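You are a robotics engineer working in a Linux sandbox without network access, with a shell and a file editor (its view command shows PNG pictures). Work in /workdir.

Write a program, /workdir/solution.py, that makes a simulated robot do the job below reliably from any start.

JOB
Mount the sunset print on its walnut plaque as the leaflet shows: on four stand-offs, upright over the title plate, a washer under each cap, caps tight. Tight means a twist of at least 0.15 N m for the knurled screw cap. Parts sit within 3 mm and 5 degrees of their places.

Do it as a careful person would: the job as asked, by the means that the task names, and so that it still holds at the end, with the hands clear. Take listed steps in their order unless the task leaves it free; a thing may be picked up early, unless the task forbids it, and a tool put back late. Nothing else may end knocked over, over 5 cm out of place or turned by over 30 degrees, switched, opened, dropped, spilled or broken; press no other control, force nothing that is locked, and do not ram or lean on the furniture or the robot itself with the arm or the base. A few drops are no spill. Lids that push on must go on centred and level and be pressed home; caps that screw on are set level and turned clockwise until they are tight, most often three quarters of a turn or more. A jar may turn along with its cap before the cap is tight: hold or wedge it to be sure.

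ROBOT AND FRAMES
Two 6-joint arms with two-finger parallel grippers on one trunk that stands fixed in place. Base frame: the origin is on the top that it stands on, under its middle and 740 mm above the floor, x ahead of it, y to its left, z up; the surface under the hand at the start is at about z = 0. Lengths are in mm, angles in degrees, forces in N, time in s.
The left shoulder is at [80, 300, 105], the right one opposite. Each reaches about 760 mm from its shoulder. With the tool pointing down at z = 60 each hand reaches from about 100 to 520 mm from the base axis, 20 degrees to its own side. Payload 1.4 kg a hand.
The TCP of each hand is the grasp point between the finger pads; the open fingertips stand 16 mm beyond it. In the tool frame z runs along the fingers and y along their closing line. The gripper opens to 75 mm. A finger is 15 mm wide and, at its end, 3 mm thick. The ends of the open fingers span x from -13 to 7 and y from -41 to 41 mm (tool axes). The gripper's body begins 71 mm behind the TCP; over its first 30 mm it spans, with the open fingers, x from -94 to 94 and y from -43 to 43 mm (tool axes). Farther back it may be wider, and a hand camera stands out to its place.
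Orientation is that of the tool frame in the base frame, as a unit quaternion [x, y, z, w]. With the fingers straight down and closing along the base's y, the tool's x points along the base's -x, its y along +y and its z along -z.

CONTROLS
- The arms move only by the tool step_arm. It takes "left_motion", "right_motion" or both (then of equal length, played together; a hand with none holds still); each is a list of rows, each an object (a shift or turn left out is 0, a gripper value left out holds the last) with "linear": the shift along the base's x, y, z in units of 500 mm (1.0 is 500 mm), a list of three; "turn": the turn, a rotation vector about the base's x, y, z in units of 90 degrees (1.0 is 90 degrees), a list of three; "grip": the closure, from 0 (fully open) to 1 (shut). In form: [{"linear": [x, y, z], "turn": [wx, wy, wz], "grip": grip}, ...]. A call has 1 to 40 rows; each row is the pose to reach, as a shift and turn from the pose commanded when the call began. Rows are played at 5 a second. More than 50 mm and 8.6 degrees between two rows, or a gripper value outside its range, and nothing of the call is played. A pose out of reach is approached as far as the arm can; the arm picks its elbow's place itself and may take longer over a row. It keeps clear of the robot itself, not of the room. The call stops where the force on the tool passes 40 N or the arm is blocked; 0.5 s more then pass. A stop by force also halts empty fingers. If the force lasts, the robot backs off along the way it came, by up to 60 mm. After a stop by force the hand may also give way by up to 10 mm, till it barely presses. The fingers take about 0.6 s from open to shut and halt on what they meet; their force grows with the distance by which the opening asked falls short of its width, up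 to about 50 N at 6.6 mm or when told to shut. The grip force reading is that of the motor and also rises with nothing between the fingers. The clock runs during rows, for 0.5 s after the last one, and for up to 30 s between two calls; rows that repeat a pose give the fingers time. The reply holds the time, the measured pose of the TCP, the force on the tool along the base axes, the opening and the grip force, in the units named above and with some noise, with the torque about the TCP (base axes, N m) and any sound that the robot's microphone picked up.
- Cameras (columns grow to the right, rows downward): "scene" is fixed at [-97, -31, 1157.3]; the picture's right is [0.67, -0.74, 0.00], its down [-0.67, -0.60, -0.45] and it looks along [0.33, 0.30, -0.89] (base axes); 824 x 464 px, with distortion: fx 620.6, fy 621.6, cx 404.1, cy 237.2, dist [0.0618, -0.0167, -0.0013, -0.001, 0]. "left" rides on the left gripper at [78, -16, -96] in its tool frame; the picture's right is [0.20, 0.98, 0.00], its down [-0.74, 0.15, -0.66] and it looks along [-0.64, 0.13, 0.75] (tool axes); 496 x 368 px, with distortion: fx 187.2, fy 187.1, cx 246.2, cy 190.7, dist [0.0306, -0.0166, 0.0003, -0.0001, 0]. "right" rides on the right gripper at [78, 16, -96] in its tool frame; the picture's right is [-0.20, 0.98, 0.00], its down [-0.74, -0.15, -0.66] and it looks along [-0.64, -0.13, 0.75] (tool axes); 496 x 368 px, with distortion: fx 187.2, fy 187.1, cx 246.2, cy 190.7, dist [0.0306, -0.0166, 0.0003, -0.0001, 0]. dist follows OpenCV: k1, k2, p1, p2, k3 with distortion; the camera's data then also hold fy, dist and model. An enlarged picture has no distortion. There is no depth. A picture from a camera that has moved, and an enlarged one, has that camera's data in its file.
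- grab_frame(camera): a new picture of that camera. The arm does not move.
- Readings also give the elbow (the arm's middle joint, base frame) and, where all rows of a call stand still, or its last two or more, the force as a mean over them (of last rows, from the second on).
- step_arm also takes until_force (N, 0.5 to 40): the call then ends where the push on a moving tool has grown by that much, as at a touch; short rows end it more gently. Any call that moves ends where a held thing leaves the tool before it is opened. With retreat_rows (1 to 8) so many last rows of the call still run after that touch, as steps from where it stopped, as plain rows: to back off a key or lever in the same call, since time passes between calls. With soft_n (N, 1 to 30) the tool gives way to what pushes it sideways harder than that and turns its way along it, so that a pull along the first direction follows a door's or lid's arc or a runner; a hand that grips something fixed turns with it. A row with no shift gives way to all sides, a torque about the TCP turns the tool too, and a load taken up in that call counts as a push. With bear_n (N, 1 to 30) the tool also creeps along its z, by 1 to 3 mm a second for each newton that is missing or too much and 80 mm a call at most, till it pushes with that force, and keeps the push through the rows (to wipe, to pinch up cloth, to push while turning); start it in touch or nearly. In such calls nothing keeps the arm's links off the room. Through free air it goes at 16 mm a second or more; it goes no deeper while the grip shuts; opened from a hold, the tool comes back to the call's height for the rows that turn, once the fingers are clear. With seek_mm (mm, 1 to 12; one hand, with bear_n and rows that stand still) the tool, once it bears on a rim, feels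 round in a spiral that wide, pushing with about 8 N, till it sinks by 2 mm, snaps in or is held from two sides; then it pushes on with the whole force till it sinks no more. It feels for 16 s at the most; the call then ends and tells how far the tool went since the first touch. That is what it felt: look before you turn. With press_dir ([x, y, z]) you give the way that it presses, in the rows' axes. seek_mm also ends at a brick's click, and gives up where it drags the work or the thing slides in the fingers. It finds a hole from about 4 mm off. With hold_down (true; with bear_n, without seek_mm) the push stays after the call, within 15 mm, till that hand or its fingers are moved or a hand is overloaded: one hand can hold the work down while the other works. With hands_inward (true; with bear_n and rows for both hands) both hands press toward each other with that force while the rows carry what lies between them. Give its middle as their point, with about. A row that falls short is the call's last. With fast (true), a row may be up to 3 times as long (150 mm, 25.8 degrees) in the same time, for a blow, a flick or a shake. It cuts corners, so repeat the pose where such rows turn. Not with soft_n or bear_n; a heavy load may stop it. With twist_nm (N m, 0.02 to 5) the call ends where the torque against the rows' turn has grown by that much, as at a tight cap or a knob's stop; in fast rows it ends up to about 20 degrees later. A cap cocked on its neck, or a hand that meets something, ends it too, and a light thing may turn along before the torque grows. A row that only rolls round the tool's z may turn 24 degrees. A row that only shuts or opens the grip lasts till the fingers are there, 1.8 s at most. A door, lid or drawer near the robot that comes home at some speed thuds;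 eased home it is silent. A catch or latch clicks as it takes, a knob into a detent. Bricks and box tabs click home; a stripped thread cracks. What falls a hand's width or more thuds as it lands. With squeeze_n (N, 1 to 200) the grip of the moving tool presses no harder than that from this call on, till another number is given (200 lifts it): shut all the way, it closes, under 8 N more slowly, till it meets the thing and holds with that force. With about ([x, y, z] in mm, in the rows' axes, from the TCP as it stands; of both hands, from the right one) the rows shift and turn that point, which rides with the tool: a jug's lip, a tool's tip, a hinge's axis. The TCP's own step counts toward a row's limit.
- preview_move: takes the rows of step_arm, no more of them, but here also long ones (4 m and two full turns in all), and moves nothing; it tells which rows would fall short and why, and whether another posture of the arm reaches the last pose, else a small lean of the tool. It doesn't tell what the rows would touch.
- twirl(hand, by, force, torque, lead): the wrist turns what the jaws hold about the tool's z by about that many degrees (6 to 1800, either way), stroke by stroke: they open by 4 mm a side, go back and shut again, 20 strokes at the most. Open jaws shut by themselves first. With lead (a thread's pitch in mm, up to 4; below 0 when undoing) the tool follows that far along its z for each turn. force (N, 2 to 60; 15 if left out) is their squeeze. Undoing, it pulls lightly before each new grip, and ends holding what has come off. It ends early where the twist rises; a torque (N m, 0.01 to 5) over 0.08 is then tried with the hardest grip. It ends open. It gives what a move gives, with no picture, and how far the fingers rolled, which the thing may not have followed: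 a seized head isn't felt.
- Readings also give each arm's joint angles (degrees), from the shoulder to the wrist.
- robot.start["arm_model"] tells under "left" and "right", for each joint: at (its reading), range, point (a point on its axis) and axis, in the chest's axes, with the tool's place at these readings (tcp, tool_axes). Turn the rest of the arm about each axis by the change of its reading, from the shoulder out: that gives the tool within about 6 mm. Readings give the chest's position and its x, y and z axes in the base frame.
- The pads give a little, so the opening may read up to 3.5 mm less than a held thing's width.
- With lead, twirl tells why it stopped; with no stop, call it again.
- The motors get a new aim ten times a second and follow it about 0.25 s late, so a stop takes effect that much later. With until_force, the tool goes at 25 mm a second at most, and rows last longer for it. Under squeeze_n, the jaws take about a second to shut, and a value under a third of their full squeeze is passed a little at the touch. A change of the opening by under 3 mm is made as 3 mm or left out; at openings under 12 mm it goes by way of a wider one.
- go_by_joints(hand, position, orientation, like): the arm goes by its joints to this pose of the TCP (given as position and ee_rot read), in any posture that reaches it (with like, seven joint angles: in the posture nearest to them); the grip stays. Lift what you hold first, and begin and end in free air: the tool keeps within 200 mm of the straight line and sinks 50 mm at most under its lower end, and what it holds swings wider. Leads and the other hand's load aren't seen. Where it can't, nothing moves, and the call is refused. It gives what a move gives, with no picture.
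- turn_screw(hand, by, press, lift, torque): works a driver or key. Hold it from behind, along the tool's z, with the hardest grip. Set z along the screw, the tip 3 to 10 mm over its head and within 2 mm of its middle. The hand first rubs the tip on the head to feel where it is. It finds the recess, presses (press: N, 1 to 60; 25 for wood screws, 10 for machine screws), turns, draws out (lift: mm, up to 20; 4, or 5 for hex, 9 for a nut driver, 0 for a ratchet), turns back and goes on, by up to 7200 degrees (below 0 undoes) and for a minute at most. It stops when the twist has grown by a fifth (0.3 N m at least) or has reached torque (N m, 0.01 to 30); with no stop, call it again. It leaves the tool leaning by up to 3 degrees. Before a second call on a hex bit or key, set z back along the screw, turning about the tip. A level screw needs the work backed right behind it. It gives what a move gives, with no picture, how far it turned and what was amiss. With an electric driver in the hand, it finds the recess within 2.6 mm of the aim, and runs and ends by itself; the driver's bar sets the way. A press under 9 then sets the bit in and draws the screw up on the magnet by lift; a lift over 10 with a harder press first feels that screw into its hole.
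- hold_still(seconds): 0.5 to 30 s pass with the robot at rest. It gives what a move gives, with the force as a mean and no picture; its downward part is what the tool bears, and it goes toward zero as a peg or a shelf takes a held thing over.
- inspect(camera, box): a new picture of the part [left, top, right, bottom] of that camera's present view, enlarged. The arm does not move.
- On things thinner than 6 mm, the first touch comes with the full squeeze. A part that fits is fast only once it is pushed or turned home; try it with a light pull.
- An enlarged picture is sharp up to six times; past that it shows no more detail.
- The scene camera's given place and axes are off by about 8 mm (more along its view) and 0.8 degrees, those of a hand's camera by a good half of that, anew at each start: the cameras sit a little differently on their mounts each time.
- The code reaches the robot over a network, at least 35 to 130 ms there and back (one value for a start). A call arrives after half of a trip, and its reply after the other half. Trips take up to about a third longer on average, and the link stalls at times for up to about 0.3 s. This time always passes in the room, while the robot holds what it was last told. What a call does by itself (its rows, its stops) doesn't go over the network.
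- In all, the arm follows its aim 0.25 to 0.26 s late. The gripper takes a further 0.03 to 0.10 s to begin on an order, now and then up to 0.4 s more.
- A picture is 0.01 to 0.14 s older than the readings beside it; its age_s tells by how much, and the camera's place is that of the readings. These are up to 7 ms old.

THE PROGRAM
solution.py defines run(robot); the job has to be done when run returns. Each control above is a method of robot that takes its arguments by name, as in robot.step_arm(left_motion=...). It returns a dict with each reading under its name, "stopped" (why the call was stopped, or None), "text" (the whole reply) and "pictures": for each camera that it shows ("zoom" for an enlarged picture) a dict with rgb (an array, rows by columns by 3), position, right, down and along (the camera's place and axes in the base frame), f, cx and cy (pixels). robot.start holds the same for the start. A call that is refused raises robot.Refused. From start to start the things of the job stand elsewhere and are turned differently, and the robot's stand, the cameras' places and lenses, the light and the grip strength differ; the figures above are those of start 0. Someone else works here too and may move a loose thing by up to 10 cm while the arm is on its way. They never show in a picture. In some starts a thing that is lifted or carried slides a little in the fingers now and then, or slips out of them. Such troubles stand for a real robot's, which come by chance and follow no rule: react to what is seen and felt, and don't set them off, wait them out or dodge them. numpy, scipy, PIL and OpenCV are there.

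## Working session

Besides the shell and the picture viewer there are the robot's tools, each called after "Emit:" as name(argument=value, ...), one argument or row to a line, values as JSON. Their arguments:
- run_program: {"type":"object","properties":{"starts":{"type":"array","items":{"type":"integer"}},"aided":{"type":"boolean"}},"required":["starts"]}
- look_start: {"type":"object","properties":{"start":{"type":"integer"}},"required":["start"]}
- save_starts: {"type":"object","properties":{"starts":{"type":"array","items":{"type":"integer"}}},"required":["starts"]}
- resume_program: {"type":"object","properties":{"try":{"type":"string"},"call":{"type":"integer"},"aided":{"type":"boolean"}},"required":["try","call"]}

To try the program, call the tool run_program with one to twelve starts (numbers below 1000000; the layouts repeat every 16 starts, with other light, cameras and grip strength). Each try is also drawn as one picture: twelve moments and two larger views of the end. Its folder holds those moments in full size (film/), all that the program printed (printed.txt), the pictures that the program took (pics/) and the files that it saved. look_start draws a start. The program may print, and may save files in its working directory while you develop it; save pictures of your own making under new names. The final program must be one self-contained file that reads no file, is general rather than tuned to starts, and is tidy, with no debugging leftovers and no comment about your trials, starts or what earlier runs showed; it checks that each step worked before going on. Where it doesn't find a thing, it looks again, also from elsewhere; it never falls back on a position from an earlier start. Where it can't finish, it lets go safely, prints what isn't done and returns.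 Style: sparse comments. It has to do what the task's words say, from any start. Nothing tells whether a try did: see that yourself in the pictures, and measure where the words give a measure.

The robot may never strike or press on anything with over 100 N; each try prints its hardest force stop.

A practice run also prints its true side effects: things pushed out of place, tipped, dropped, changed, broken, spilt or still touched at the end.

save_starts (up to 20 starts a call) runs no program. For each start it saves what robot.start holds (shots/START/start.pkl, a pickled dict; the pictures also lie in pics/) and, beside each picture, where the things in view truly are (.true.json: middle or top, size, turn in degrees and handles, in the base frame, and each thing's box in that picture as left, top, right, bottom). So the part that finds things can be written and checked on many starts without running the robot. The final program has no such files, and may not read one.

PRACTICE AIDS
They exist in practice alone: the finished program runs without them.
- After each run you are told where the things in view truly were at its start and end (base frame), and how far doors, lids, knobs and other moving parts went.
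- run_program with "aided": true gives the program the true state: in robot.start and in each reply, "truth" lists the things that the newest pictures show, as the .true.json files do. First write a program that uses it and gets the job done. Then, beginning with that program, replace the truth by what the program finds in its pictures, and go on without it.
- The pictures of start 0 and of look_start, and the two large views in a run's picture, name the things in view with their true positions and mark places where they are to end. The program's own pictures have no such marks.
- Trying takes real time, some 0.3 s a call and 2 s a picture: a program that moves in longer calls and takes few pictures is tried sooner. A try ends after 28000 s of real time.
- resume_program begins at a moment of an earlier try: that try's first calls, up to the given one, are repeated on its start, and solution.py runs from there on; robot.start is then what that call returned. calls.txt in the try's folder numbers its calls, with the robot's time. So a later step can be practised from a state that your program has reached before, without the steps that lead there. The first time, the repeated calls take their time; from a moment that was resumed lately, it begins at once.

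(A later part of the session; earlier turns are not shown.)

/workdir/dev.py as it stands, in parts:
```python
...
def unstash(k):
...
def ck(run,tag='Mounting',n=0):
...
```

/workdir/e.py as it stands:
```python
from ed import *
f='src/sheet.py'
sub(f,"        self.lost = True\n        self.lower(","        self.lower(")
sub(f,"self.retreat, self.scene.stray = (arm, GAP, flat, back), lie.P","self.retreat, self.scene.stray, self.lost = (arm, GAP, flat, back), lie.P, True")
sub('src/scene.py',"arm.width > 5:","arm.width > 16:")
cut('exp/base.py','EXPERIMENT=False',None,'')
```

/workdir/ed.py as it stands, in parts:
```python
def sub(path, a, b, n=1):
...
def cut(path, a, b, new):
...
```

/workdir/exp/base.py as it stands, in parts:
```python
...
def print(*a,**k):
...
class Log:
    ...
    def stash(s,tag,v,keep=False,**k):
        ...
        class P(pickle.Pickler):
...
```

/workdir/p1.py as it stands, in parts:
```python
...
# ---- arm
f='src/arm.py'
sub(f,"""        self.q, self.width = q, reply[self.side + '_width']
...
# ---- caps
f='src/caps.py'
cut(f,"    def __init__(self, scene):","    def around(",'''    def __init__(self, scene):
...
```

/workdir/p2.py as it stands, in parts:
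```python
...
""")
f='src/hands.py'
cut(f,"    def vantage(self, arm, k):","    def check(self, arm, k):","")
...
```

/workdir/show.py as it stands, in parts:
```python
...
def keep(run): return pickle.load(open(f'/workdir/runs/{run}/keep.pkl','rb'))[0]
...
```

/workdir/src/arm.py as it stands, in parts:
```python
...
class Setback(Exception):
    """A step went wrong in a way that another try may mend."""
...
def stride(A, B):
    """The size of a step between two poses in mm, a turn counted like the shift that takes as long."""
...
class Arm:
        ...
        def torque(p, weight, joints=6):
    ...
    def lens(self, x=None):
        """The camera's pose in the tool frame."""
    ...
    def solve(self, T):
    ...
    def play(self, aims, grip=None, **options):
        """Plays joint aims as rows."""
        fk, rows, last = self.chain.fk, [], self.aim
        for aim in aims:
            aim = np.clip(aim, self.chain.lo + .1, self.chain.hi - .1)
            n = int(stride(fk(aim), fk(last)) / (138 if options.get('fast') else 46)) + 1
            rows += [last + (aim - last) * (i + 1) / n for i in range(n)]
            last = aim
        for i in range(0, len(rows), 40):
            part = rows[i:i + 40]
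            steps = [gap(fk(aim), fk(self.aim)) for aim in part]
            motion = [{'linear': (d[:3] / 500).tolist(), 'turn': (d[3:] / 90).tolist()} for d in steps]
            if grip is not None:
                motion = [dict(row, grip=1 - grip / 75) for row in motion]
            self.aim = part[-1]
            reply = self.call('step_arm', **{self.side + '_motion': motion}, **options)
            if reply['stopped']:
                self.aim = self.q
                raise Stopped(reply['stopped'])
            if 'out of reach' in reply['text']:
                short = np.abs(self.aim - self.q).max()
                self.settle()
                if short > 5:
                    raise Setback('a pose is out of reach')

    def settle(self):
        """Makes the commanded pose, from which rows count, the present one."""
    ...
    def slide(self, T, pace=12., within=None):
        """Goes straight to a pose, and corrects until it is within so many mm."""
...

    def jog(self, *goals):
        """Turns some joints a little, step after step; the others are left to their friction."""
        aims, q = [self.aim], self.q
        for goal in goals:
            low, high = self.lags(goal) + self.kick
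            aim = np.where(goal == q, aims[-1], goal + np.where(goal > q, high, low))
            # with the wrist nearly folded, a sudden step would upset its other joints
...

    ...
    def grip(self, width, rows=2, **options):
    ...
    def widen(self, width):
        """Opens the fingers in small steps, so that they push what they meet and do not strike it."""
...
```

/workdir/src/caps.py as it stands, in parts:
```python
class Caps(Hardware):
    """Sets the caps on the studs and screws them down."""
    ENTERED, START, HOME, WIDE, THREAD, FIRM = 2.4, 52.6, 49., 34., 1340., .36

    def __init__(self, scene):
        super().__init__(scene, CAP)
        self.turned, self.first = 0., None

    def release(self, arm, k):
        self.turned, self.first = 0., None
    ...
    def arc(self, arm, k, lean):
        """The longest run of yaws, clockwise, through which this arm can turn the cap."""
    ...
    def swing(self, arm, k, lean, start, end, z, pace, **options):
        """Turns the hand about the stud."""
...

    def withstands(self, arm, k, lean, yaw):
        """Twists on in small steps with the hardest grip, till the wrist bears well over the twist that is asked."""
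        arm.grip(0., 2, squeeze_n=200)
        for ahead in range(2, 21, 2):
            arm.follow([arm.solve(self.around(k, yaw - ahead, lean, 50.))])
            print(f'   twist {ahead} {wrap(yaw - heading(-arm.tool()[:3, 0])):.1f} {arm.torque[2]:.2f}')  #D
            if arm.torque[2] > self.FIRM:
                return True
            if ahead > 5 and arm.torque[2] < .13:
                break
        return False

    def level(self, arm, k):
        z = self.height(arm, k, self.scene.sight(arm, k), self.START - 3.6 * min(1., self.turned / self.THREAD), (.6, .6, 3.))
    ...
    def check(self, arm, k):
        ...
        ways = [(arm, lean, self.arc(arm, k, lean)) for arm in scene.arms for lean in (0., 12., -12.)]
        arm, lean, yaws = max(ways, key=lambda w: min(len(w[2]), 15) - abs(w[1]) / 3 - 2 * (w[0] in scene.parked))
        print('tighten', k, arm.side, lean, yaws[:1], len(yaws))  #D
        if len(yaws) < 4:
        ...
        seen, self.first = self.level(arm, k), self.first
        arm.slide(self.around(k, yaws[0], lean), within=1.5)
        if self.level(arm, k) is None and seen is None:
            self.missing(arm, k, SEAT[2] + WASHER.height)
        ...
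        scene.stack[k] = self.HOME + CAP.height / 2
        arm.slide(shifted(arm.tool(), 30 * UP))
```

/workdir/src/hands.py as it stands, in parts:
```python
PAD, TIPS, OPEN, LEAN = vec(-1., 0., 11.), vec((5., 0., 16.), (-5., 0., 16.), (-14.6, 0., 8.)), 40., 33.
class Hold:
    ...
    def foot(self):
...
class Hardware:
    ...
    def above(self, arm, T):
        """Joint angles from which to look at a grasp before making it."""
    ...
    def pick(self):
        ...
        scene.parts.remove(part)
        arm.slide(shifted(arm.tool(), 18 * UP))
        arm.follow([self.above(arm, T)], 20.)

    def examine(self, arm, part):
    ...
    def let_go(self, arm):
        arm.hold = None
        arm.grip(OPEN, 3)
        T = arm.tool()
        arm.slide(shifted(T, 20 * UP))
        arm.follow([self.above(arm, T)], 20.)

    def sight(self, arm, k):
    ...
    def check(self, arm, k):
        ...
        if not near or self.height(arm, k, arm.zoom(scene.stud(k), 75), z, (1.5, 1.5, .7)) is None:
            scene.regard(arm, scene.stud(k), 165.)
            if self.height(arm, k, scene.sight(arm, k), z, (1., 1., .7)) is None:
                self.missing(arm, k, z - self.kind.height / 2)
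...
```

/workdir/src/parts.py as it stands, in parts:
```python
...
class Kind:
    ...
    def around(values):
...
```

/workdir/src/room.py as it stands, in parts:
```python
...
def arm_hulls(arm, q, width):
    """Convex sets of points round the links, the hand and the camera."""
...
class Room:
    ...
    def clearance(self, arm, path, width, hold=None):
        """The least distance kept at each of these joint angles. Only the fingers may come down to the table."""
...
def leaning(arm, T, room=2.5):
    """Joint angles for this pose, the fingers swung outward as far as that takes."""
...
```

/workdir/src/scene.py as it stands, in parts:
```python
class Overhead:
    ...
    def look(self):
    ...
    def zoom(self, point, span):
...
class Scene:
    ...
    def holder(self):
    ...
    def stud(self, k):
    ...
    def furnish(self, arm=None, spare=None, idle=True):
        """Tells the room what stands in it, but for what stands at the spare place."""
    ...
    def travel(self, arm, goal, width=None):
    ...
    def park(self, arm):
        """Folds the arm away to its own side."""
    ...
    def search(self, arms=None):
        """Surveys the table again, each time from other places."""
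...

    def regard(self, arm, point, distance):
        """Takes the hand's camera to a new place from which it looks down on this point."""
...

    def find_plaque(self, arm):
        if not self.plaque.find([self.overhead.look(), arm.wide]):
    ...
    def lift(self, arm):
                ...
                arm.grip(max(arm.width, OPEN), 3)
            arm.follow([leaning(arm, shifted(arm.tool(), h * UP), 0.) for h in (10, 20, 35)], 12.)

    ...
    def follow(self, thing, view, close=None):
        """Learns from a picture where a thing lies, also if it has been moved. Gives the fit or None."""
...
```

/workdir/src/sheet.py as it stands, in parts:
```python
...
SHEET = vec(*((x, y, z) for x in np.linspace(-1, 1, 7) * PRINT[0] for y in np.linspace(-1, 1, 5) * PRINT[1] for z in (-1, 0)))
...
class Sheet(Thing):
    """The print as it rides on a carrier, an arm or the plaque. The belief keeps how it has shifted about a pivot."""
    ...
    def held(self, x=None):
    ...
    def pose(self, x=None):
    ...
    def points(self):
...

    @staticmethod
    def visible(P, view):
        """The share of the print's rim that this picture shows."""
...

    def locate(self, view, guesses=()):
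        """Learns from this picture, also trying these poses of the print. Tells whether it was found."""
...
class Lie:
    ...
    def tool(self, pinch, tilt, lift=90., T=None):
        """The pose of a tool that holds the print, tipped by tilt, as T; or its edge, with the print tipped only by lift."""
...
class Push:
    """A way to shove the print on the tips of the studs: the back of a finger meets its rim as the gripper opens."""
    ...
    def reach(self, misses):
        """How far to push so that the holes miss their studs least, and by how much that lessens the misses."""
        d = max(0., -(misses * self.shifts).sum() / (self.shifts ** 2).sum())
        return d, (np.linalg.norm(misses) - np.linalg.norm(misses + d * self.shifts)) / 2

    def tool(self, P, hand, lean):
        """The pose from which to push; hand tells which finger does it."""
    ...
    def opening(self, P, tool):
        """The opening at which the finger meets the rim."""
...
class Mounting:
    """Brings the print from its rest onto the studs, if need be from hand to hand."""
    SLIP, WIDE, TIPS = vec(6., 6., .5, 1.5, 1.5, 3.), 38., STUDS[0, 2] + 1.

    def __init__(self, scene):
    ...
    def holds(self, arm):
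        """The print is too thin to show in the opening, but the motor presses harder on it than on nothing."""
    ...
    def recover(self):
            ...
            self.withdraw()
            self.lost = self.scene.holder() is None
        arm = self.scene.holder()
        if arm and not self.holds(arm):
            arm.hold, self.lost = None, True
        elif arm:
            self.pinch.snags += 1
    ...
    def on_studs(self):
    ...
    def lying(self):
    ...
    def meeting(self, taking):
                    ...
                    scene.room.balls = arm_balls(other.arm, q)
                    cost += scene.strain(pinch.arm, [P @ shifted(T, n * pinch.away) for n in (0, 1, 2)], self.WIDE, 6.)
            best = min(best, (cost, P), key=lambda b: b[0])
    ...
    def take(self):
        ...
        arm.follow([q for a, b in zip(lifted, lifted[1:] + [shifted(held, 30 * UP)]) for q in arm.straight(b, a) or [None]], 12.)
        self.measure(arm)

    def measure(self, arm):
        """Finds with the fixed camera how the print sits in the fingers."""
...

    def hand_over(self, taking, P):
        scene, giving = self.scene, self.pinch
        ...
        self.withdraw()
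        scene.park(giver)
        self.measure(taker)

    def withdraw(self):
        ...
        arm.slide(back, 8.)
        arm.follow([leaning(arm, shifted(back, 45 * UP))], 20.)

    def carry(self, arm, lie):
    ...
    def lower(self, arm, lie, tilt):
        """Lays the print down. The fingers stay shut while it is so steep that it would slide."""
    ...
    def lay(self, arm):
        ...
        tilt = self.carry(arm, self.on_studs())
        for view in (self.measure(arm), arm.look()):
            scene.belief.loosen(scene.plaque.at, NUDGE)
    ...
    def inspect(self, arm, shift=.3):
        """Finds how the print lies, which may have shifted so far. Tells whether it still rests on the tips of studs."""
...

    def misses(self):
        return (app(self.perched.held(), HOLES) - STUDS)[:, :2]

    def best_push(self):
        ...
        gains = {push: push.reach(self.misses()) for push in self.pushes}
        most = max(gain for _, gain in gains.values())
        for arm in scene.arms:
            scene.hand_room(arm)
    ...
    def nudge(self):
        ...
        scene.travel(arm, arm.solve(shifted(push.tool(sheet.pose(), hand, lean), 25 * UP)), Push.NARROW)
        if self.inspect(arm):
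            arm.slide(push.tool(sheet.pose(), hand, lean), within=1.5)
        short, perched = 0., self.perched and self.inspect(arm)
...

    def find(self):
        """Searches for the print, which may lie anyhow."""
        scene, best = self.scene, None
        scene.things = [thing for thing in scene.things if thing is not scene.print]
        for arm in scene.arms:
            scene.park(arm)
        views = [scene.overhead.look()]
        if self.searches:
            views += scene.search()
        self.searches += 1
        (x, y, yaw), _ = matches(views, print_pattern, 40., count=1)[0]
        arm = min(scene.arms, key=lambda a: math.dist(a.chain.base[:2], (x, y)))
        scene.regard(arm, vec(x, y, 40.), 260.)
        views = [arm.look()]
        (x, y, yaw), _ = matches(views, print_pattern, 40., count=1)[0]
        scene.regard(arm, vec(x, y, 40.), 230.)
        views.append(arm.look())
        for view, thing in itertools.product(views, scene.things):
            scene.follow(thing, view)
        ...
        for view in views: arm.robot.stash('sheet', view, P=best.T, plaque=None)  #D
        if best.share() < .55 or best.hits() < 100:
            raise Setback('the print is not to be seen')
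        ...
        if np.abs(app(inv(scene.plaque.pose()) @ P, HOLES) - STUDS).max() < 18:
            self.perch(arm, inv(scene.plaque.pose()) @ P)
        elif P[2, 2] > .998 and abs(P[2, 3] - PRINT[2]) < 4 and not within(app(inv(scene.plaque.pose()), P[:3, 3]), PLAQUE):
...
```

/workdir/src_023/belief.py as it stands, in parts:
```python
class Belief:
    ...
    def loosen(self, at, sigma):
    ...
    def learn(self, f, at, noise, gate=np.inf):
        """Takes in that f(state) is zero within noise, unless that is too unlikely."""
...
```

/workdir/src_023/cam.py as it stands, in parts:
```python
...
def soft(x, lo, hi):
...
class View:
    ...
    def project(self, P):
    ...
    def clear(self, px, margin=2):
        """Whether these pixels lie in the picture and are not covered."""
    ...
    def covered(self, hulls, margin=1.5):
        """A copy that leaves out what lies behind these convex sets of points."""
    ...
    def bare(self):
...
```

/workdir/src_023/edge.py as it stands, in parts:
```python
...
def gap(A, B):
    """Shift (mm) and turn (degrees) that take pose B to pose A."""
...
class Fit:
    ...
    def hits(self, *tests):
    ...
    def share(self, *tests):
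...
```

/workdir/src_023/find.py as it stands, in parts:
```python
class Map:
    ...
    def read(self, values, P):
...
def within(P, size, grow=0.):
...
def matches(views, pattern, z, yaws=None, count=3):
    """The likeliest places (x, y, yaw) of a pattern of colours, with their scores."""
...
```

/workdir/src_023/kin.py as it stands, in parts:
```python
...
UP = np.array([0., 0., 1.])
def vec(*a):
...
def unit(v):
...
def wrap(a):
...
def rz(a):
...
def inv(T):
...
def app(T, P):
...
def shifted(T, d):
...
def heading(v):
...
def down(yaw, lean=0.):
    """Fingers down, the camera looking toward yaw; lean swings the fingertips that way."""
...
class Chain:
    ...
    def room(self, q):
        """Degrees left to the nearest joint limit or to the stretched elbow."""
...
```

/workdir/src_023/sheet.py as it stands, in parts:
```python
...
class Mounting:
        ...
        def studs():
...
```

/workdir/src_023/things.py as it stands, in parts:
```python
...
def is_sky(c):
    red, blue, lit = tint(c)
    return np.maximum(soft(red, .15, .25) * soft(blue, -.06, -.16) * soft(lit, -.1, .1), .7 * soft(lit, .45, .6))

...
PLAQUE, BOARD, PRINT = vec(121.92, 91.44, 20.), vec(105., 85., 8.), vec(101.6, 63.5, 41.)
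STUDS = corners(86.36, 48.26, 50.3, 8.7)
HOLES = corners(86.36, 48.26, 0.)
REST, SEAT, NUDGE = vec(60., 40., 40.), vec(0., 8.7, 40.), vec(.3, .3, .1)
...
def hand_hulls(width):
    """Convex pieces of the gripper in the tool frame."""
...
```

View /workdir/v/a.png

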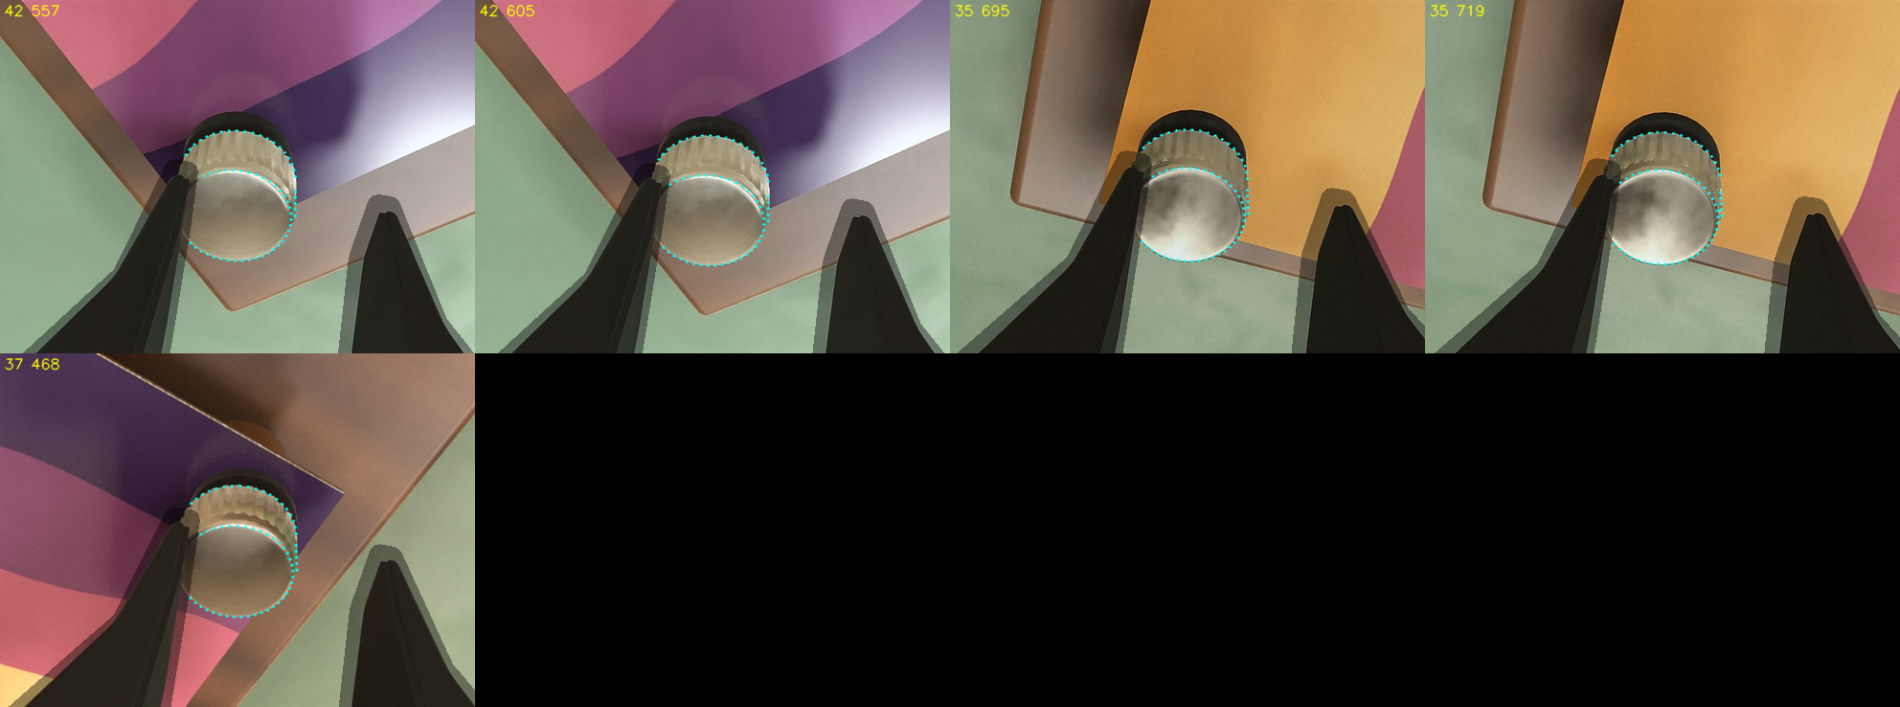

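```bash
cd /workdir && ls runs/024_start45 | grep Caps | sort -t_ -k2 -n | tr '\n' ' '; sed -n '344,400p' runs/024_start45/dbg.txt | grep -v "plaque\|check" | cut -c1-200; cat > t6.py <<'E'
exec(open('dev.py').read())
S,st=ck('024_start45','Caps',-2);C=st[0][1];arm=S.right;k=2
print(arm.chain.lo,arm.chain.hi,arm.q)
for a in S.arms:
  for lean in (0,12,-12,22):
    y=C.arc(a,k,lean);print(a.side,lean,y[:1],len(y))
y=C.arc(arm,k,12.)
for z in (85,70,51.5): print(z,arm.solve(C.around(k,y[0],12.,z)),leaning(arm,C.around(k,y[0],12.,z)))
E
python3 t6.py; python3 t2.py 024_start45 780 800 | cut -c1-220
```

```text
ck_389_Caps.pkl ck_398_Caps.pkl ck_422_Caps.pkl ck_479_Caps.pkl ck_493_Caps.pkl ck_529_Caps.pkl ck_614_Caps.pkl ck_625_Caps.pkl ck_652_Caps.pkl ck_761_Caps.pkl ck_805_Caps.pkl ck_825_Caps.pkl ck_844_Caps.pkl ck_864_Caps.pkl ck_881_Caps.pkl ck_904_Caps.pkl ck_924_Caps.pkl ck_955_Caps.pkl ck_975_Caps.pkl tighten 2 right 12.0 [490] 18
  ! 770 step_arm stopped in row 3 (right hand): the torque grew by the amount asked; the commanded pose is now the measured one []
  stroke True True w 20.7 turned 2 of 1445 [0. 0. 0. 0. 0. 0.] [-1.5  0.   0.1] [ 0.1  -0.05 -0.21] [-0.58  0.66  2.62]
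   twist 2 0.5 0.08
   twist 4 0.9 0.27
   twist 6 2.6 0.32
   twist 8 4.9 0.27
   twist 10 7.4 0.20
   twist 12 9.4 0.16
   twist 14 11.9 0.11
  ! 783 step_arm stopped in row 3 (right hand): the torque grew by the amount asked; the commanded pose is now the measured one []
  stroke True True w 20.7 turned 2 of 1447 [0. 0. 0. 0. 0. 0.] [-2.  -1.5 -0.3] [ 0.02  0.03 -0.29] [-0.84  1.19  1.11]
   twist 2 -0.5 0.03
   twist 4 -0.5 0.29
   twist 6 1.2 0.33
   twist 8 3.3 0.31
   twist 10 5.7 0.25
   twist 12 8.1 0.23
   twist 14 10.2 0.12
  ! 796 step_arm stopped in row 3 (right hand): the torque grew by the amount asked; the commanded pose is now the measured one []
  stroke True True w 20.5 turned -0 of 1450 [0. 0. 0. 0. 0. 0.] [-2.  -1.4 -0.3] [ 0.    0.02 -0.17] [-1.03  0.56  0.87]
   twist 2 -0.2 0.19
   twist 4 0.1 0.37
tighten 2 right 12.0 [490] 18
  ! 816 step_arm stopped in row 3 (right hand): the torque grew by the amount asked; the commanded pose is now the measured one []
  stroke True True w 20.7 turned 1 of 1449 [0. 0. 0. 0. 0. 0.] [-1.7 -1.5 -0.1] [ 0.   -0.02 -0.25] [-1.73  2.43  1.71]
   twist 2 -0.4 0.14
   twist 4 -0.2 0.39
tighten 2 right 12.0 [490] 18
  ! 835 step_arm stopped in row 3 (right hand): the torque grew by the amount asked; the commanded pose is now the measured one []
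  stroke True True w 20.5 turned 1 of 1450 [0. 0. 0. 0. 0. 0.] [-2.1 -2.3  0.4] [ 0.04 -0.03 -0.15] [-1.52  1.51  0.79]
   twist 2 -0.3 0.15
   twist 4 -0.1 0.40
tighten 2 right 12.0 [490] 18
[-148.  -88.    2.  -88.  -88. -118.] [173. 118. 175.  88.  88. 118.] [ 44.39  42.75  49.67  85.1   13.09 -87.8 ]
left 0 [440] 6
left 12 [420] 21
left -12 [590] 4
left 22 [410] 18
right 0 [670] 3
right 12 [490] 18
right -12 [670] 3
right 22 [] 0
85 [ 44.3   49.23  39.47  92.82  13.18 -85.9 ] [ 44.3   42.28  51.91  83.32  13.17 -85.88]
70 [ 44.3   47.77  45.58  88.16  13.18 -85.9 ] [ 44.3   41.65  56.44  79.43  13.17 -85.88]
51.5 [ 44.3   46.85  51.48  83.2   13.18 -85.9 ] [ 44.3   46.85  51.48  83.2   13.18 -85.9 ]
780 r 7 step [ -1.    3.6 -15.8] [-0.1  2.7 17.6] None cmd-q [ 0.1  1.1 -0.5  0.   0.7  0.9] q [ 44.6  47.7  50.2  84.1  13.1 -87.5] F [-4.5, -3.7, -1.5] w 34.4 None 
781 r 4 step [-0.4 -0.7 18.6] [ 1.7 -1.8 -1.9] None cmd-q [ 0.1 -2.3  1.2 -1.1  0.5  2.7] q [ 44.5  47.4  50.5  83.8  13.3 -87.4] F [5.9, 3.7, 0.1] w 34.4 None 
782 r 5 step [0. 0. 0.] [0. 0. 0.] 1.0 cmd-q [ 0.  -2.2  1.  -1.   0.5  2.6] q [ 44.6  47.3  50.7  83.7  13.3 -87.3] F [6.0, 5.5, 1.2] w 20.7 None 
783 r 32 step [  0.6  -0.8 -19.7] [  -7.2   -1.4 -170.4] None cmd-q [ -1.6   1.7  -1.2   0.9 -24.6 166.9] q [ 44.5  46.8  51.7  82.2  13.2 -83.1] F [-2.0, -1.5, -0.3] w 20.7 stopped in row 3 (right hand): the torque grew
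784 r 2 step [0. 0. 0.] [0. 0. 0.] 1.0 cmd-q [ 0.  -0.   0.  -0.1 -0.   0.8] q [ 44.5  46.8  51.7  82.3  13.2 -83.9] F [-3.1, -1.2, 0.5] w 20.7 None 
785 r 4 step [ 2.2  0.5 -1.2] [-0.4 -0.7 -2.7] None cmd-q [ 0.1  0.1  0.1 -1.1 -0.7  3.6] q [ 44.5  46.8  51.6  82.3  13.1 -83.8] F [-3.4, -2.0, 0.0] w 20.7 None 
786 r 5 step [-3.2 -2.2 -4.6] [-0.8  0.7 -1.9] None cmd-q [-0.   0.1  1.1 -1.5 -0.7  5.4] q [ 44.7  46.8  51.8  82.2  13.  -83.6] F [0.9, -0.2, 2.4] w 20.7 None 
787 r 5 step [ 0.4 -0.6 -0.5] [-0.1 -0.  -2.1] None cmd-q [ 0.   0.2  1.3 -1.7 -0.7  5.8] q [ 44.6  46.7  51.8  81.9  12.9 -82. ] F [1.2, 0.6, 1.8] w 20.7 None 
788 r 5 step [ 1.1  1.  17.4] [ 1.6 -1.7 -2. ] None cmd-q [ 0.1 -2.   1.  -1.4 -0.8  5.8] q [ 44.5  46.4  52.3  81.1  12.9 -79.9] F [3.0, 3.0, -0.8] w 20.7 None 
789 r 5 step [-0.5  0.2 -1.4] [-0.2  0.1 -1.9] None cmd-q [ 0.1 -1.9  1.2 -1.5 -0.9  5.4] q [ 44.5  46.4  52.3  80.7  12.9 -77.5] F [3.7, 3.3, -0.7] w 20.7 None 
790 r 5 step [-0.4  0.2 -0.5] [-0.1  0.  -1.9] None cmd-q [ 0.2 -1.9  1.3 -1.6 -1.   5. ] q [ 44.5  46.4  52.4  80.3  12.9 -75.1] F [4.1, 3.4, -0.2] w 20.5 None 
791 r 5 step [-0.4  0.3  0.1] [-0.  -0.  -1.9] None cmd-q [ 0.1 -2.1  1.5 -1.7 -1.   4.8] q [ 44.6  46.4  52.4  79.9  12.7 -72.9] F [2.9, 3.0, -0.4] w 20.5 None 
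792 r 3 step [0. 0. 0.] [0. 0. 0.] 0.55 cmd-q [ 0.1 -2.2  1.6 -1.7 -1.1  4.8] q [ 44.6  46.5  52.3  79.9  12.8 -72.9] F [0.5, 0.0, 0.4] w 33.4 None 
793 r 6 step [ -0.9   3.6 -15.1] [-0.   2.7 18.1] None cmd-q [ 0.1  0.7  0.5 -0.8  0.8  2.1] q [ 44.6  48.1  49.   85.   13.  -88.7] F [-4.7, -5.0, -2.3] w 33.4 None 
794 r 4 step [-0.7 -0.4 18.6] [ 1.8 -1.8 -1.8] None cmd-q [ 0.2 -2.6  1.8 -1.9  0.7  3.9] q [ 44.6  47.8  49.8  84.7  13.1 -88.6] F [5.8, 5.2, 0.9] w 33.4 None 
795 r 5 step [0. 0. 0.] [0. 0. 0.] 1.0 cmd-q [ 0.2 -2.1  1.  -1.3  0.7  3.9] q [ 44.6  47.3  50.6  84.1  13.1 -88.6] F [5.1, 3.9, 1.8] w 20.5 None 
796 r 32 step [  1.1  -1.3 -19.7] [  -7.2   -1.5 -170.5] None cmd-q [ -1.6   1.7  -1.4   0.7 -24.4 169.5] q [ 44.5  46.8  51.8  82.6  13.  -85.7] F [-2.0, -1.4, -0.3] w 20.5 stopped in row 3 (right hand): the torque grew
797 r 2 step [0. 0. 0.] [0. 0. 0.] 1.0 cmd-q [ 0.  -0.   0.1 -0.2  0.   0.6] q [ 44.5  46.8  51.7  82.8  13.  -86.3] F [-2.3, -1.2, 0.0] w 20.5 None 
798 r 4 step [ 3.7  4.8 -7.3] [-0.1  0.1 -2.7] None cmd-q [ 0.1  1.5 -1.  -1.2  0.   3.2] q [ 44.5  47.2  51.1  83.1  13.  -86.1] F [-6.3, -5.3, -1.0] w 20.5 None 
799 r 4 step [-6.4 -5.8 -8.8] [-1.6  1.5 -2. ] None cmd-q [ 0.1  1.4  1.2 -1.7 -0.   5. ] q [ 44.5  47.2  51.2  83.1  13.  -85.9] F [-0.3, 0.1, 4.9] w 20.5 None 
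800 r 3 step [0. 0. 0.] [0. 0. 0.] 0.55 cmd-q [ 0.1  1.3  0.9 -1.3 -0.   2.9] q [ 44.5  47.3  51.5  82.7  13.  -83.8] F [-1.7, -0.5, 1.0] w 33.6 None 
```

```bash
cd /workdir && cp -r src src_024 && python3 - <<'E'
from ed import *
# arm
sub('src/arm.py',"if short > 5:","if short > 8:")
sub('src/arm.py','''    def jog(self, *goals):''','''    def rise(self, height, pace=12.):
        """Goes straight up as far as it can, swinging the fingers outward where the wrist needs that."""
        path = [leaning(self, shifted(self.tool(), h * UP), 0.) for h in np.arange(height, 0., -9.)[::-1]]
        if path := list(itertools.takewhile(lambda q: q is not None, path)):
            self.follow(path, pace)

    def jog(self, *goals):''')
# colours
sub('src/things.py',"np.maximum(soft(red, .15, .25) * soft(blue, -.06, -.16) * soft(lit, -.1, .1), .7 * soft(lit, .45, .6))",
 "np.maximum(soft(np.maximum(red, lit - .15), .15, .25) * soft(blue, -.04, -.13) * soft(lit, -.1, .1), .7 * soft(lit, .45, .6))")
# scene
cut('src/scene.py','    def regard(self','    def find_plaque','''    def regard(self, arms, points, distance):
        """Takes a hand's camera to a new place from which it looks down on these points, if it can from this far. Gives its arm."""
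        best = np.inf, None, None
        for arm in arms:
            other, view, eye = self.other(arm), arm.wide.bare(), (arm.tool() @ arm.lens())[:3, 3]
            hulls = arm_hulls(other, other.q, other.width) if other.hold else []
            self.furnish(arm, idle=other.hold)
            for far, lean, yaw in itertools.product((1., 1.3, 1.7, 2.2, 2.8), (-20., 0., 20., 35.), range(0, 360, 20)):
                if (cost := 4 * math.log(far) + lean / 20 + .7 * (arm in self.parked)) < best[0]:
                    T = pose(down(yaw, lean), points.mean(0)) @ pose(p=-app(arm.lens(), far * distance * unit(vec(0., -.35, 1.))))
                    q, view.T = arm.solve(T), T @ arm.lens()
                    if arm.chain.room(q) > 6:
                        cost += np.abs(q - arm.q).max() / 150 + 3 * math.exp(-(math.dist(view.T[:3, 3], eye) / 70) ** 2)
                        if cost < best[0] and self.room.clearance(arm, [q], arm.width)[0] > 15:
                            shown = view.covered(hulls + [app(T, hull) for hull in hand_hulls(arm.width)]).clear(view.project(points))
                            best = min(best, (cost + 6 * (1 - shown.mean()), arm, q, far, lean, yaw, shown.mean()), key=lambda b: b[0])
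        _, arm, goal = best[:3]
        if arm is None:
            raise Setback('there is no place to look from')
        print('  regard', arm.side, np.round([best[0], *best[3:]], 2))  #D
        if not self.other(arm).hold:
            self.park(self.other(arm))
        self.travel(arm, goal)
        return arm

''')
sub('src/scene.py',"            arm.follow([leaning(arm, shifted(arm.tool(), h * UP), 0.) for h in (10, 20, 35)], 12.)","            arm.rise(35.)")
# hands
sub('src/hands.py','''        arm.slide(shifted(arm.tool(), 18 * UP))
        arm.follow([self.above(arm, T)], 20.)
''','''        arm.rise(45.)
''')
sub('src/hands.py','''        T = arm.tool()
        arm.slide(shifted(T, 20 * UP))
        arm.follow([self.above(arm, T)], 20.)
''','''        arm.rise(45.)
''')
sub('src/hands.py','''            scene.regard(arm, scene.stud(k), 165.)
''','''            arm = scene.regard(scene.arms, scene.stud(k)[None], 165.)
''')
# caps
sub('src/caps.py',"ENTERED, START, HOME, WIDE, THREAD, FIRM = 2.4, 52.6, 49., 34., 1340., .36","ENTERED, START, HOME, THREAD, FIRM = 2.4, 52.6, 49., 1340., .36")
sub('src/caps.py',"self.WIDE","OPEN",0)
sub('src/caps.py',"        self.turned, self.first = 0., None\n\n    def release","        self.turned, self.first, self.stalls, self.tried = 0., None, 0, []\n\n    def release")
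sub('src/caps.py',"        self.turned, self.first = 0., None\n        self.scene","        self.turned, self.first, self.stalls, self.tried = 0., None, 0, []\n        self.scene")
sub('src/caps.py','''        arm.grip(OPEN, 3)
        self.swing(arm, k, lean, start - turned, start, 51.5, 85., fast=True)
''','''        arm.grip(OPEN, 3)
        if resisted:
            arm.settle()
        self.swing(arm, k, lean, start - turned, start, 51.5, 85., fast=True)
''')
cut('src/caps.py','    def withstands','    def level','''    def withstands(self, arm, k, lean, yaw):
        """Twists on in small steps with the hardest grip, till the wrist bears well over the twist that is asked or the fingers slip."""
        arm.grip(0., 2, squeeze_n=200)
        most, self.stalls = 0., self.stalls + 1
        for ahead in range(2, 21, 2):
            arm.follow([arm.solve(self.around(k, yaw - ahead, lean, 50.))])
            print(f'   twist {ahead} {wrap(yaw - heading(-arm.tool()[:3, 0])):.1f} {arm.torque[2]:.2f}')  #D
            most = max(most, arm.torque[2])
            if most > self.FIRM or ahead > 5 and arm.torque[2] < max(.13, most - .08):
                break
        return most > max(.23, self.FIRM - .04 * self.stalls)

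''')
sub('src/caps.py',"- 2 * (w[0] in scene.parked))\n","- 2 * (w[0] in scene.parked) - 4 * self.tried.count(w[:2]))\n        self.tried.append((arm, lean))\n")
sub('src/caps.py','''        arm.slide(self.around(k, yaws[0], lean), within=1.5)
''','''        for z in (66., 51.5):
            arm.slide(self.around(k, yaws[0], lean, z), 6., within=1.5)
''')
sub('src/caps.py',"        arm.slide(shifted(arm.tool(), 30 * UP))","        arm.rise(30.)")
# sheet
f='src/sheet.py'
cut(f,'    @staticmethod\n    def visible','    def locate','')
sub(f,"            self.lost = self.scene.holder() is None\n","            self.lost = self.scene.holder() is None\n")
sub(f,"            arm.hold, self.lost = None, True\n","            self.scene.stray, arm.hold, self.lost = pose(p=(*arm.hold.pose()[:2, 3], PRINT[2])), None, True\n")
sub(f,"12.)\n        self.measure(arm)\n","12.)\n        self.feel(arm)\n")
cut(f,'    def measure(self, arm)','    def hand_over','''    def feel(self, arm):
        if not self.holds(arm):
            raise Setback('the print has left the fingers')

    def measure(self, arm):
        """Has the other hand's camera find how the print sits in the fingers. Tells whether it also saw the plaque."""
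        scene, sheet = self.scene, arm.hold
        self.feel(arm)
        for doubts in (.3, 1.5, 1.5):
            view = scene.regard([scene.other(arm)], app(sheet.pose(), SHEET), 280.).zoom(sheet.pose()[:3, 3], 420)
            view = view.covered(arm_hulls(arm, arm.q, arm.width))
            scene.belief.loosen(self.at, doubts * self.SLIP)
            seen = self.follow_plaque(view, sheet, 15.)
            found = sheet.locate(view, [sheet.pose() @ pose(rz(turn), sheet.pivot) @ pose(p=-sheet.pivot) for turn in (6, -6, 13, -13, 24, -24)])
            arm.robot.stash('sheet', view, P=sheet.pose(), plaque=scene.plaque.pose(), stack=list(scene.stack))  #D
            print('    sheet', found, sheet.belief.x[self.at])  #D
            if found:
                break
        return seen

    def follow_plaque(self, view, sheet, margin):
        """Learns where the plaque is from what the print leaves to be seen of it. Tells whether that was enough."""
        scene, before = self.scene, self.scene.plaque.pose()
        scene.belief.loosen(scene.plaque.at, NUDGE)
        fit = scene.follow(scene.plaque, view.covered([app(sheet.pose(), SHEET * (1 + margin / PRINT * (1, 1, 0)))]))
        print('    plaque', fit and (round(fit.share(), 2), int(fit.hits())), gap(scene.plaque.pose(), before))  #D
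        return fit is not None

''')
sub(f,"        scene.park(giver)\n        self.measure(taker)\n","        scene.park(giver)\n        self.feel(taker)\n")
sub(f,"        arm.follow([leaning(arm, shifted(back, 45 * UP))], 20.)\n","        arm.rise(45., 20.)\n")
cut(f,"        for view in (self.measure(arm), arm.look()):","    def misses(self)",'''        seen = self.measure(arm)
        if not self.follow_plaque(arm.look(), arm.hold, 4.) and not seen:
            scene.find_plaque(arm)
        print('  lay tilt', tilt, gap(scene.plaque.pose(), before))  #D
        if stride(scene.plaque.pose(), before) > 15:
            raise Setback('the plaque is not where it was')
        scene.park(scene.other(arm))
        self.feel(arm)
        self.lower(arm, self.on_studs(), tilt)
        self.perch(pose(p=vec(*SEAT[:2], self.TIPS)))

    def perch(self, T):
        """Takes a first look at the print on the studs."""
        self.perched = Sheet(self.at, self.scene.plaque, T, np.zeros(3), np.ones(6))
        self.review(6.)

    def review(self, shift):
        """Looks from above whether the print has dropped onto the stand-offs, still rests on studs, or has left them."""
        scene, sheet, self.lost = self.scene, self.perched, True
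        for _ in range(3):
            view = scene.regard(scene.arms, app(sheet.pose(), SHEET), 260.).zoom(sheet.pose()[:3, 3], 400)
            if self.follow_plaque(view, sheet, 3. + shift):
                break
        self.observe(view, shift)
        off = self.misses()
        if self.dropped() and np.abs(off[:, :2]).max() < 3:
            scene.mounted, scene.stack, scene.stray, self.perched = True, [SEAT[2]] * 4, None, None
        elif not within(app(inv(sheet.held()), STUDS), PRINT, 1.).all():
            self.perched = None

    def observe(self, view, shift=0.):
        """Finds how the print lies, which may have shifted so far. Each hole is on the tip of its stud, or round its foot."""
        scene, sheet, guesses, self.lost = self.scene, self.perched, [], True
        if shift:
            scene.belief.loosen(self.at, (shift, shift, 6., 4., 3., shift / 2))
            level = pose(rz(heading(sheet.pose()[:3, 0])), (*sheet.pose()[:2, 3], 0.))
            lies = [(np.eye(3), self.TIPS), (np.eye(3), SEAT[2])] + [(R(s * a), 45.7) for R, a in ((rx, 6.5), (ry, 3.7)) for s in (-1, 1)]
            guesses = [level @ pose(R, z * UP) for R, z in lies]
        if not sheet.locate(view, guesses):
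            scene.robot.stash('seated', view, P=sheet.pose(), plaque=scene.plaque.pose(), stack=list(self.scene.stack))  #D
            raise Setback('the print is not where it was')
        print('  holes', self.misses().round(1).tolist())  #D
        through = min(self.THREADINGS, key=lambda t: np.abs(self.misses()[:, 2] - t * self.FALL).max())
        if shift and np.abs(self.misses()[:, 2] - through * self.FALL).max() < 4.5:
            noise = np.diag(np.c_[np.where(through, 1.2, 99.)[:, None] * (1, 1), [.3] * 4].ravel() ** 2)
            scene.belief.learn(lambda x: (self.misses(x) - np.outer(through, self.FALL * UP)).ravel(), self.at, noise)
            print('  holes', self.misses().round(1).tolist(), through)  #D
        scene.robot.stash('seated', view, P=sheet.pose(), plaque=scene.plaque.pose(), stack=list(self.scene.stack))  #D
        scene.stray, self.lost = sheet.pose(), False

    def dropped(self):
        return self.misses()[:, 2].max() < .7 * self.FALL

''')
sub(f,'''    def misses(self):
        return (app(self.perched.held(), HOLES) - STUDS)[:, :2]
''','''    def misses(self, x=None):
        return app(self.perched.held(x), HOLES) - STUDS - UP
''')
sub(f,"    SLIP, WIDE, TIPS = vec(6., 6., .5, 1.5, 1.5, 3.), 38., STUDS[0, 2] + 1.\n",
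"""    SLIP, WIDE, TIPS, FALL = vec(6., 6., .5, 1.5, 1.5, 3.), 38., STUDS[0, 2] + 1., SEAT[2] - STUDS[0, 2] - 1.
    THREADINGS = vec((0, 0, 0, 0), (1, 1, 1, 1), *(np.roll((1, 1, 0, 0), k) for k in range(4)))
""")
sub(f,'''        """How far to push so that the holes miss their studs least, and by how much that lessens the misses."""
''','''        """How far to push so that the holes miss their studs least, and by how much that lessens the misses."""
        misses = misses[:, :2]
''')
sub(f,"        most = max(gain for _, gain in gains.values())\n","        most = max(.01, *(gain for _, gain in gains.values()))\n")
cut(f,"        if self.inspect(arm):\n            arm.slide","    def find(self)",'''        for height in (12., 0.):
            self.observe(arm.look())
            arm.slide(shifted(push.tool(sheet.pose(), hand, lean), height * UP), 6., within=1.5)
        self.observe(arm.look(), .5)
        short, heights = 0., self.misses()[:, 2]
        for n in range(3):
            d = push.reach(self.misses())[0]
            if self.dropped() or n and (d < .7 or short > 1.5 or np.abs(self.misses()[:, 2] - heights).max() > 5):
                break
            width = push.opening(sheet.pose(), arm.tool()) + 2 * (max(d, .8) + short)
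            arm.widen(width)
            arm.grip(Push.NARROW, 2)
            self.observe(arm.look(), d / 2 + 1.)
            short = max(-2., (width - push.opening(sheet.pose(), arm.tool())) / 2)
            print(f'  pushed {d:.1f} at {width:.1f} short {short:.1f}', arm.aim - arm.q)  #D
        arm.rise(25.)
        self.review(2.)

''')
cut(f,"    def find(self)","        for view, thing in itertools.product",'''    def find(self):
        """Searches for the print, which may lie anyhow: where it was last, and then all over the table."""
        scene, best, self.perched = self.scene, None, None
        scene.things = [thing for thing in scene.things if thing is not scene.print]
        (x, y), arms, views = self.lying().P[:2, 3], scene.arms, []
        self.searches += 1
        if self.searches > 1:
            (x, y, _), _ = matches(scene.search() + [scene.overhead.look()], print_pattern, 40., count=1)[0]
        for distance in (330., 260.):
            arm = scene.regard(arms, SHEET + (x, y, 40.), distance)
            arms, views = [arm], views + [arm.look()]
            (x, y, yaw), score = matches(views, print_pattern, 40., count=1)[0]
            print('  pattern', x, y, yaw, score)  #D
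            if score < .25:
                raise Setback('the print is not to be seen')
''')
sub(f,"            self.perch(arm, inv(scene.plaque.pose()) @ P)","            self.perch(inv(scene.plaque.pose()) @ P)")
sub(f,"if best.share() < .55 or best.hits() < 100:","if best.share() < .65 or best.hits() < 100:")
E
./build.sh full && python3 lint.py; cat > t7.py <<'E'
exec(open('show.py').read().split("if __name__")[0])
for run in ('024_start46','024_start35','024_start39','024_start34'):
  for k in keep(run):
    if k['tag'] in('seated',) or run[-2:]=='46' and k['call']==235:
        v=unstash(k);m=matches([v],print_pattern,40.,count=2)
        print(run,k['call'],[(p.round().tolist(),round(float(s),2)) for p,s in m],k['P'][:3,3].round(),round(heading(k['P'][:3,0])))
E
python3 t7.py | head -24
```

```text
2712 solution.py
globals? {}
attrs? {'go_by_joints': 'settle', 'equations': 'hand_faces', '__traceback__': 'carry_out'}
unused ['glob', 'io', 'persistent_id', 'persistent_load', 'restore', 'show', 'sys']
024_start46 229 [([304.0, 544.0, -172.0], 0.4), ([104.0, 696.0, -52.0], 0.19)] [302. 529.  51.] -171
024_start46 235 [([312.0, 184.0, 172.0], 0.22), ([552.0, 216.0, -132.0], 0.15)] [276. 213.   3.] 179
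024_start46 235 [([464.0, 40.0, 20.0], 0.16), ([456.0, 40.0, -156.0], 0.16)] [276. 213.   3.] 179
024_start35 198 [([184.0, 568.0, -4.0], 0.5), ([240.0, 352.0, -100.0], 0.2)] [187. 564.  51.] -3
024_start35 221 [([184.0, 584.0, -12.0], 0.57), ([240.0, 352.0, -100.0], 0.2)] [188. 581.  46.] -6
024_start35 224 [([200.0, 576.0, -4.0], 0.26), ([400.0, 664.0, -84.0], 0.16)] [188. 581.  48.] -6
024_start35 226 [([176.0, 576.0, -12.0], 0.17), ([400.0, 664.0, 92.0], 0.15)] [188. 581.  48.] -6
024_start35 229 [([192.0, 568.0, -4.0], 0.23), ([400.0, 664.0, -84.0], 0.15)] [190. 579.  51.] -6
024_start35 232 [([192.0, 568.0, -4.0], 0.23), ([400.0, 664.0, -84.0], 0.15)] [190. 579.  51.] -6
024_start35 235 [([192.0, 568.0, -4.0], 0.22), ([400.0, 664.0, -84.0], 0.16)] [190. 579.  51.] -6
024_start35 238 [([192.0, 584.0, -12.0], 0.39), ([312.0, 392.0, 4.0], 0.13)] [190. 577.  41.] -7
024_start39 202 [([296.0, 224.0, -172.0], 0.39), ([368.0, 232.0, -172.0], 0.14)] [293. 209.  51.] -170
024_start39 205 [([296.0, 200.0, -172.0], 0.46), ([224.0, 184.0, -172.0], 0.22)] [293. 212.  51.] -170
024_start39 212 [([344.0, 432.0, 20.0], 0.15), ([344.0, 432.0, -164.0], 0.15)] [294. 212.  60.] -169
024_start39 215 [([344.0, 432.0, 20.0], 0.15), ([344.0, 432.0, -164.0], 0.15)] [299. 211.  59.] -167
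024_start39 218 [([304.0, 192.0, -164.0], 0.16), ([344.0, 432.0, 20.0], 0.15)] [300. 210.  53.] -167
024_start39 221 [([296.0, 192.0, -172.0], 0.2), ([344.0, 432.0, 20.0], 0.16)] [300. 210.  51.] -166
024_start39 224 [([288.0, 208.0, -172.0], 0.37), ([440.0, 24.0, -148.0], 0.13)] [301. 210.  51.] -166
024_start39 249 [([288.0, 200.0, -172.0], 0.48), ([360.0, 216.0, -172.0], 0.11)] [286. 202.  43.] -170
024_start39 251 [([280.0, 200.0, -172.0], 0.44), ([232.0, -64.0, -60.0], 0.27)] [286. 205.  41.] -170
024_start34 207 [([344.0, 96.0, -92.0], 0.61), ([264.0, -128.0, -4.0], 0.19)] [327.  93.  51.] -91
024_start34 210 [([320.0, 96.0, -100.0], 0.43), ([312.0, 24.0, -92.0], 0.19)] [328.  95.  51.] -91
024_start34 213 [([320.0, 96.0, -100.0], 0.34), ([360.0, 320.0, -172.0], 0.14)] [328.  96.  51.] -91
024_start34 216 [([320.0, 88.0, -92.0], 0.32), ([360.0, 320.0, -172.0], 0.14)] [324.  94.  51.] -89
```

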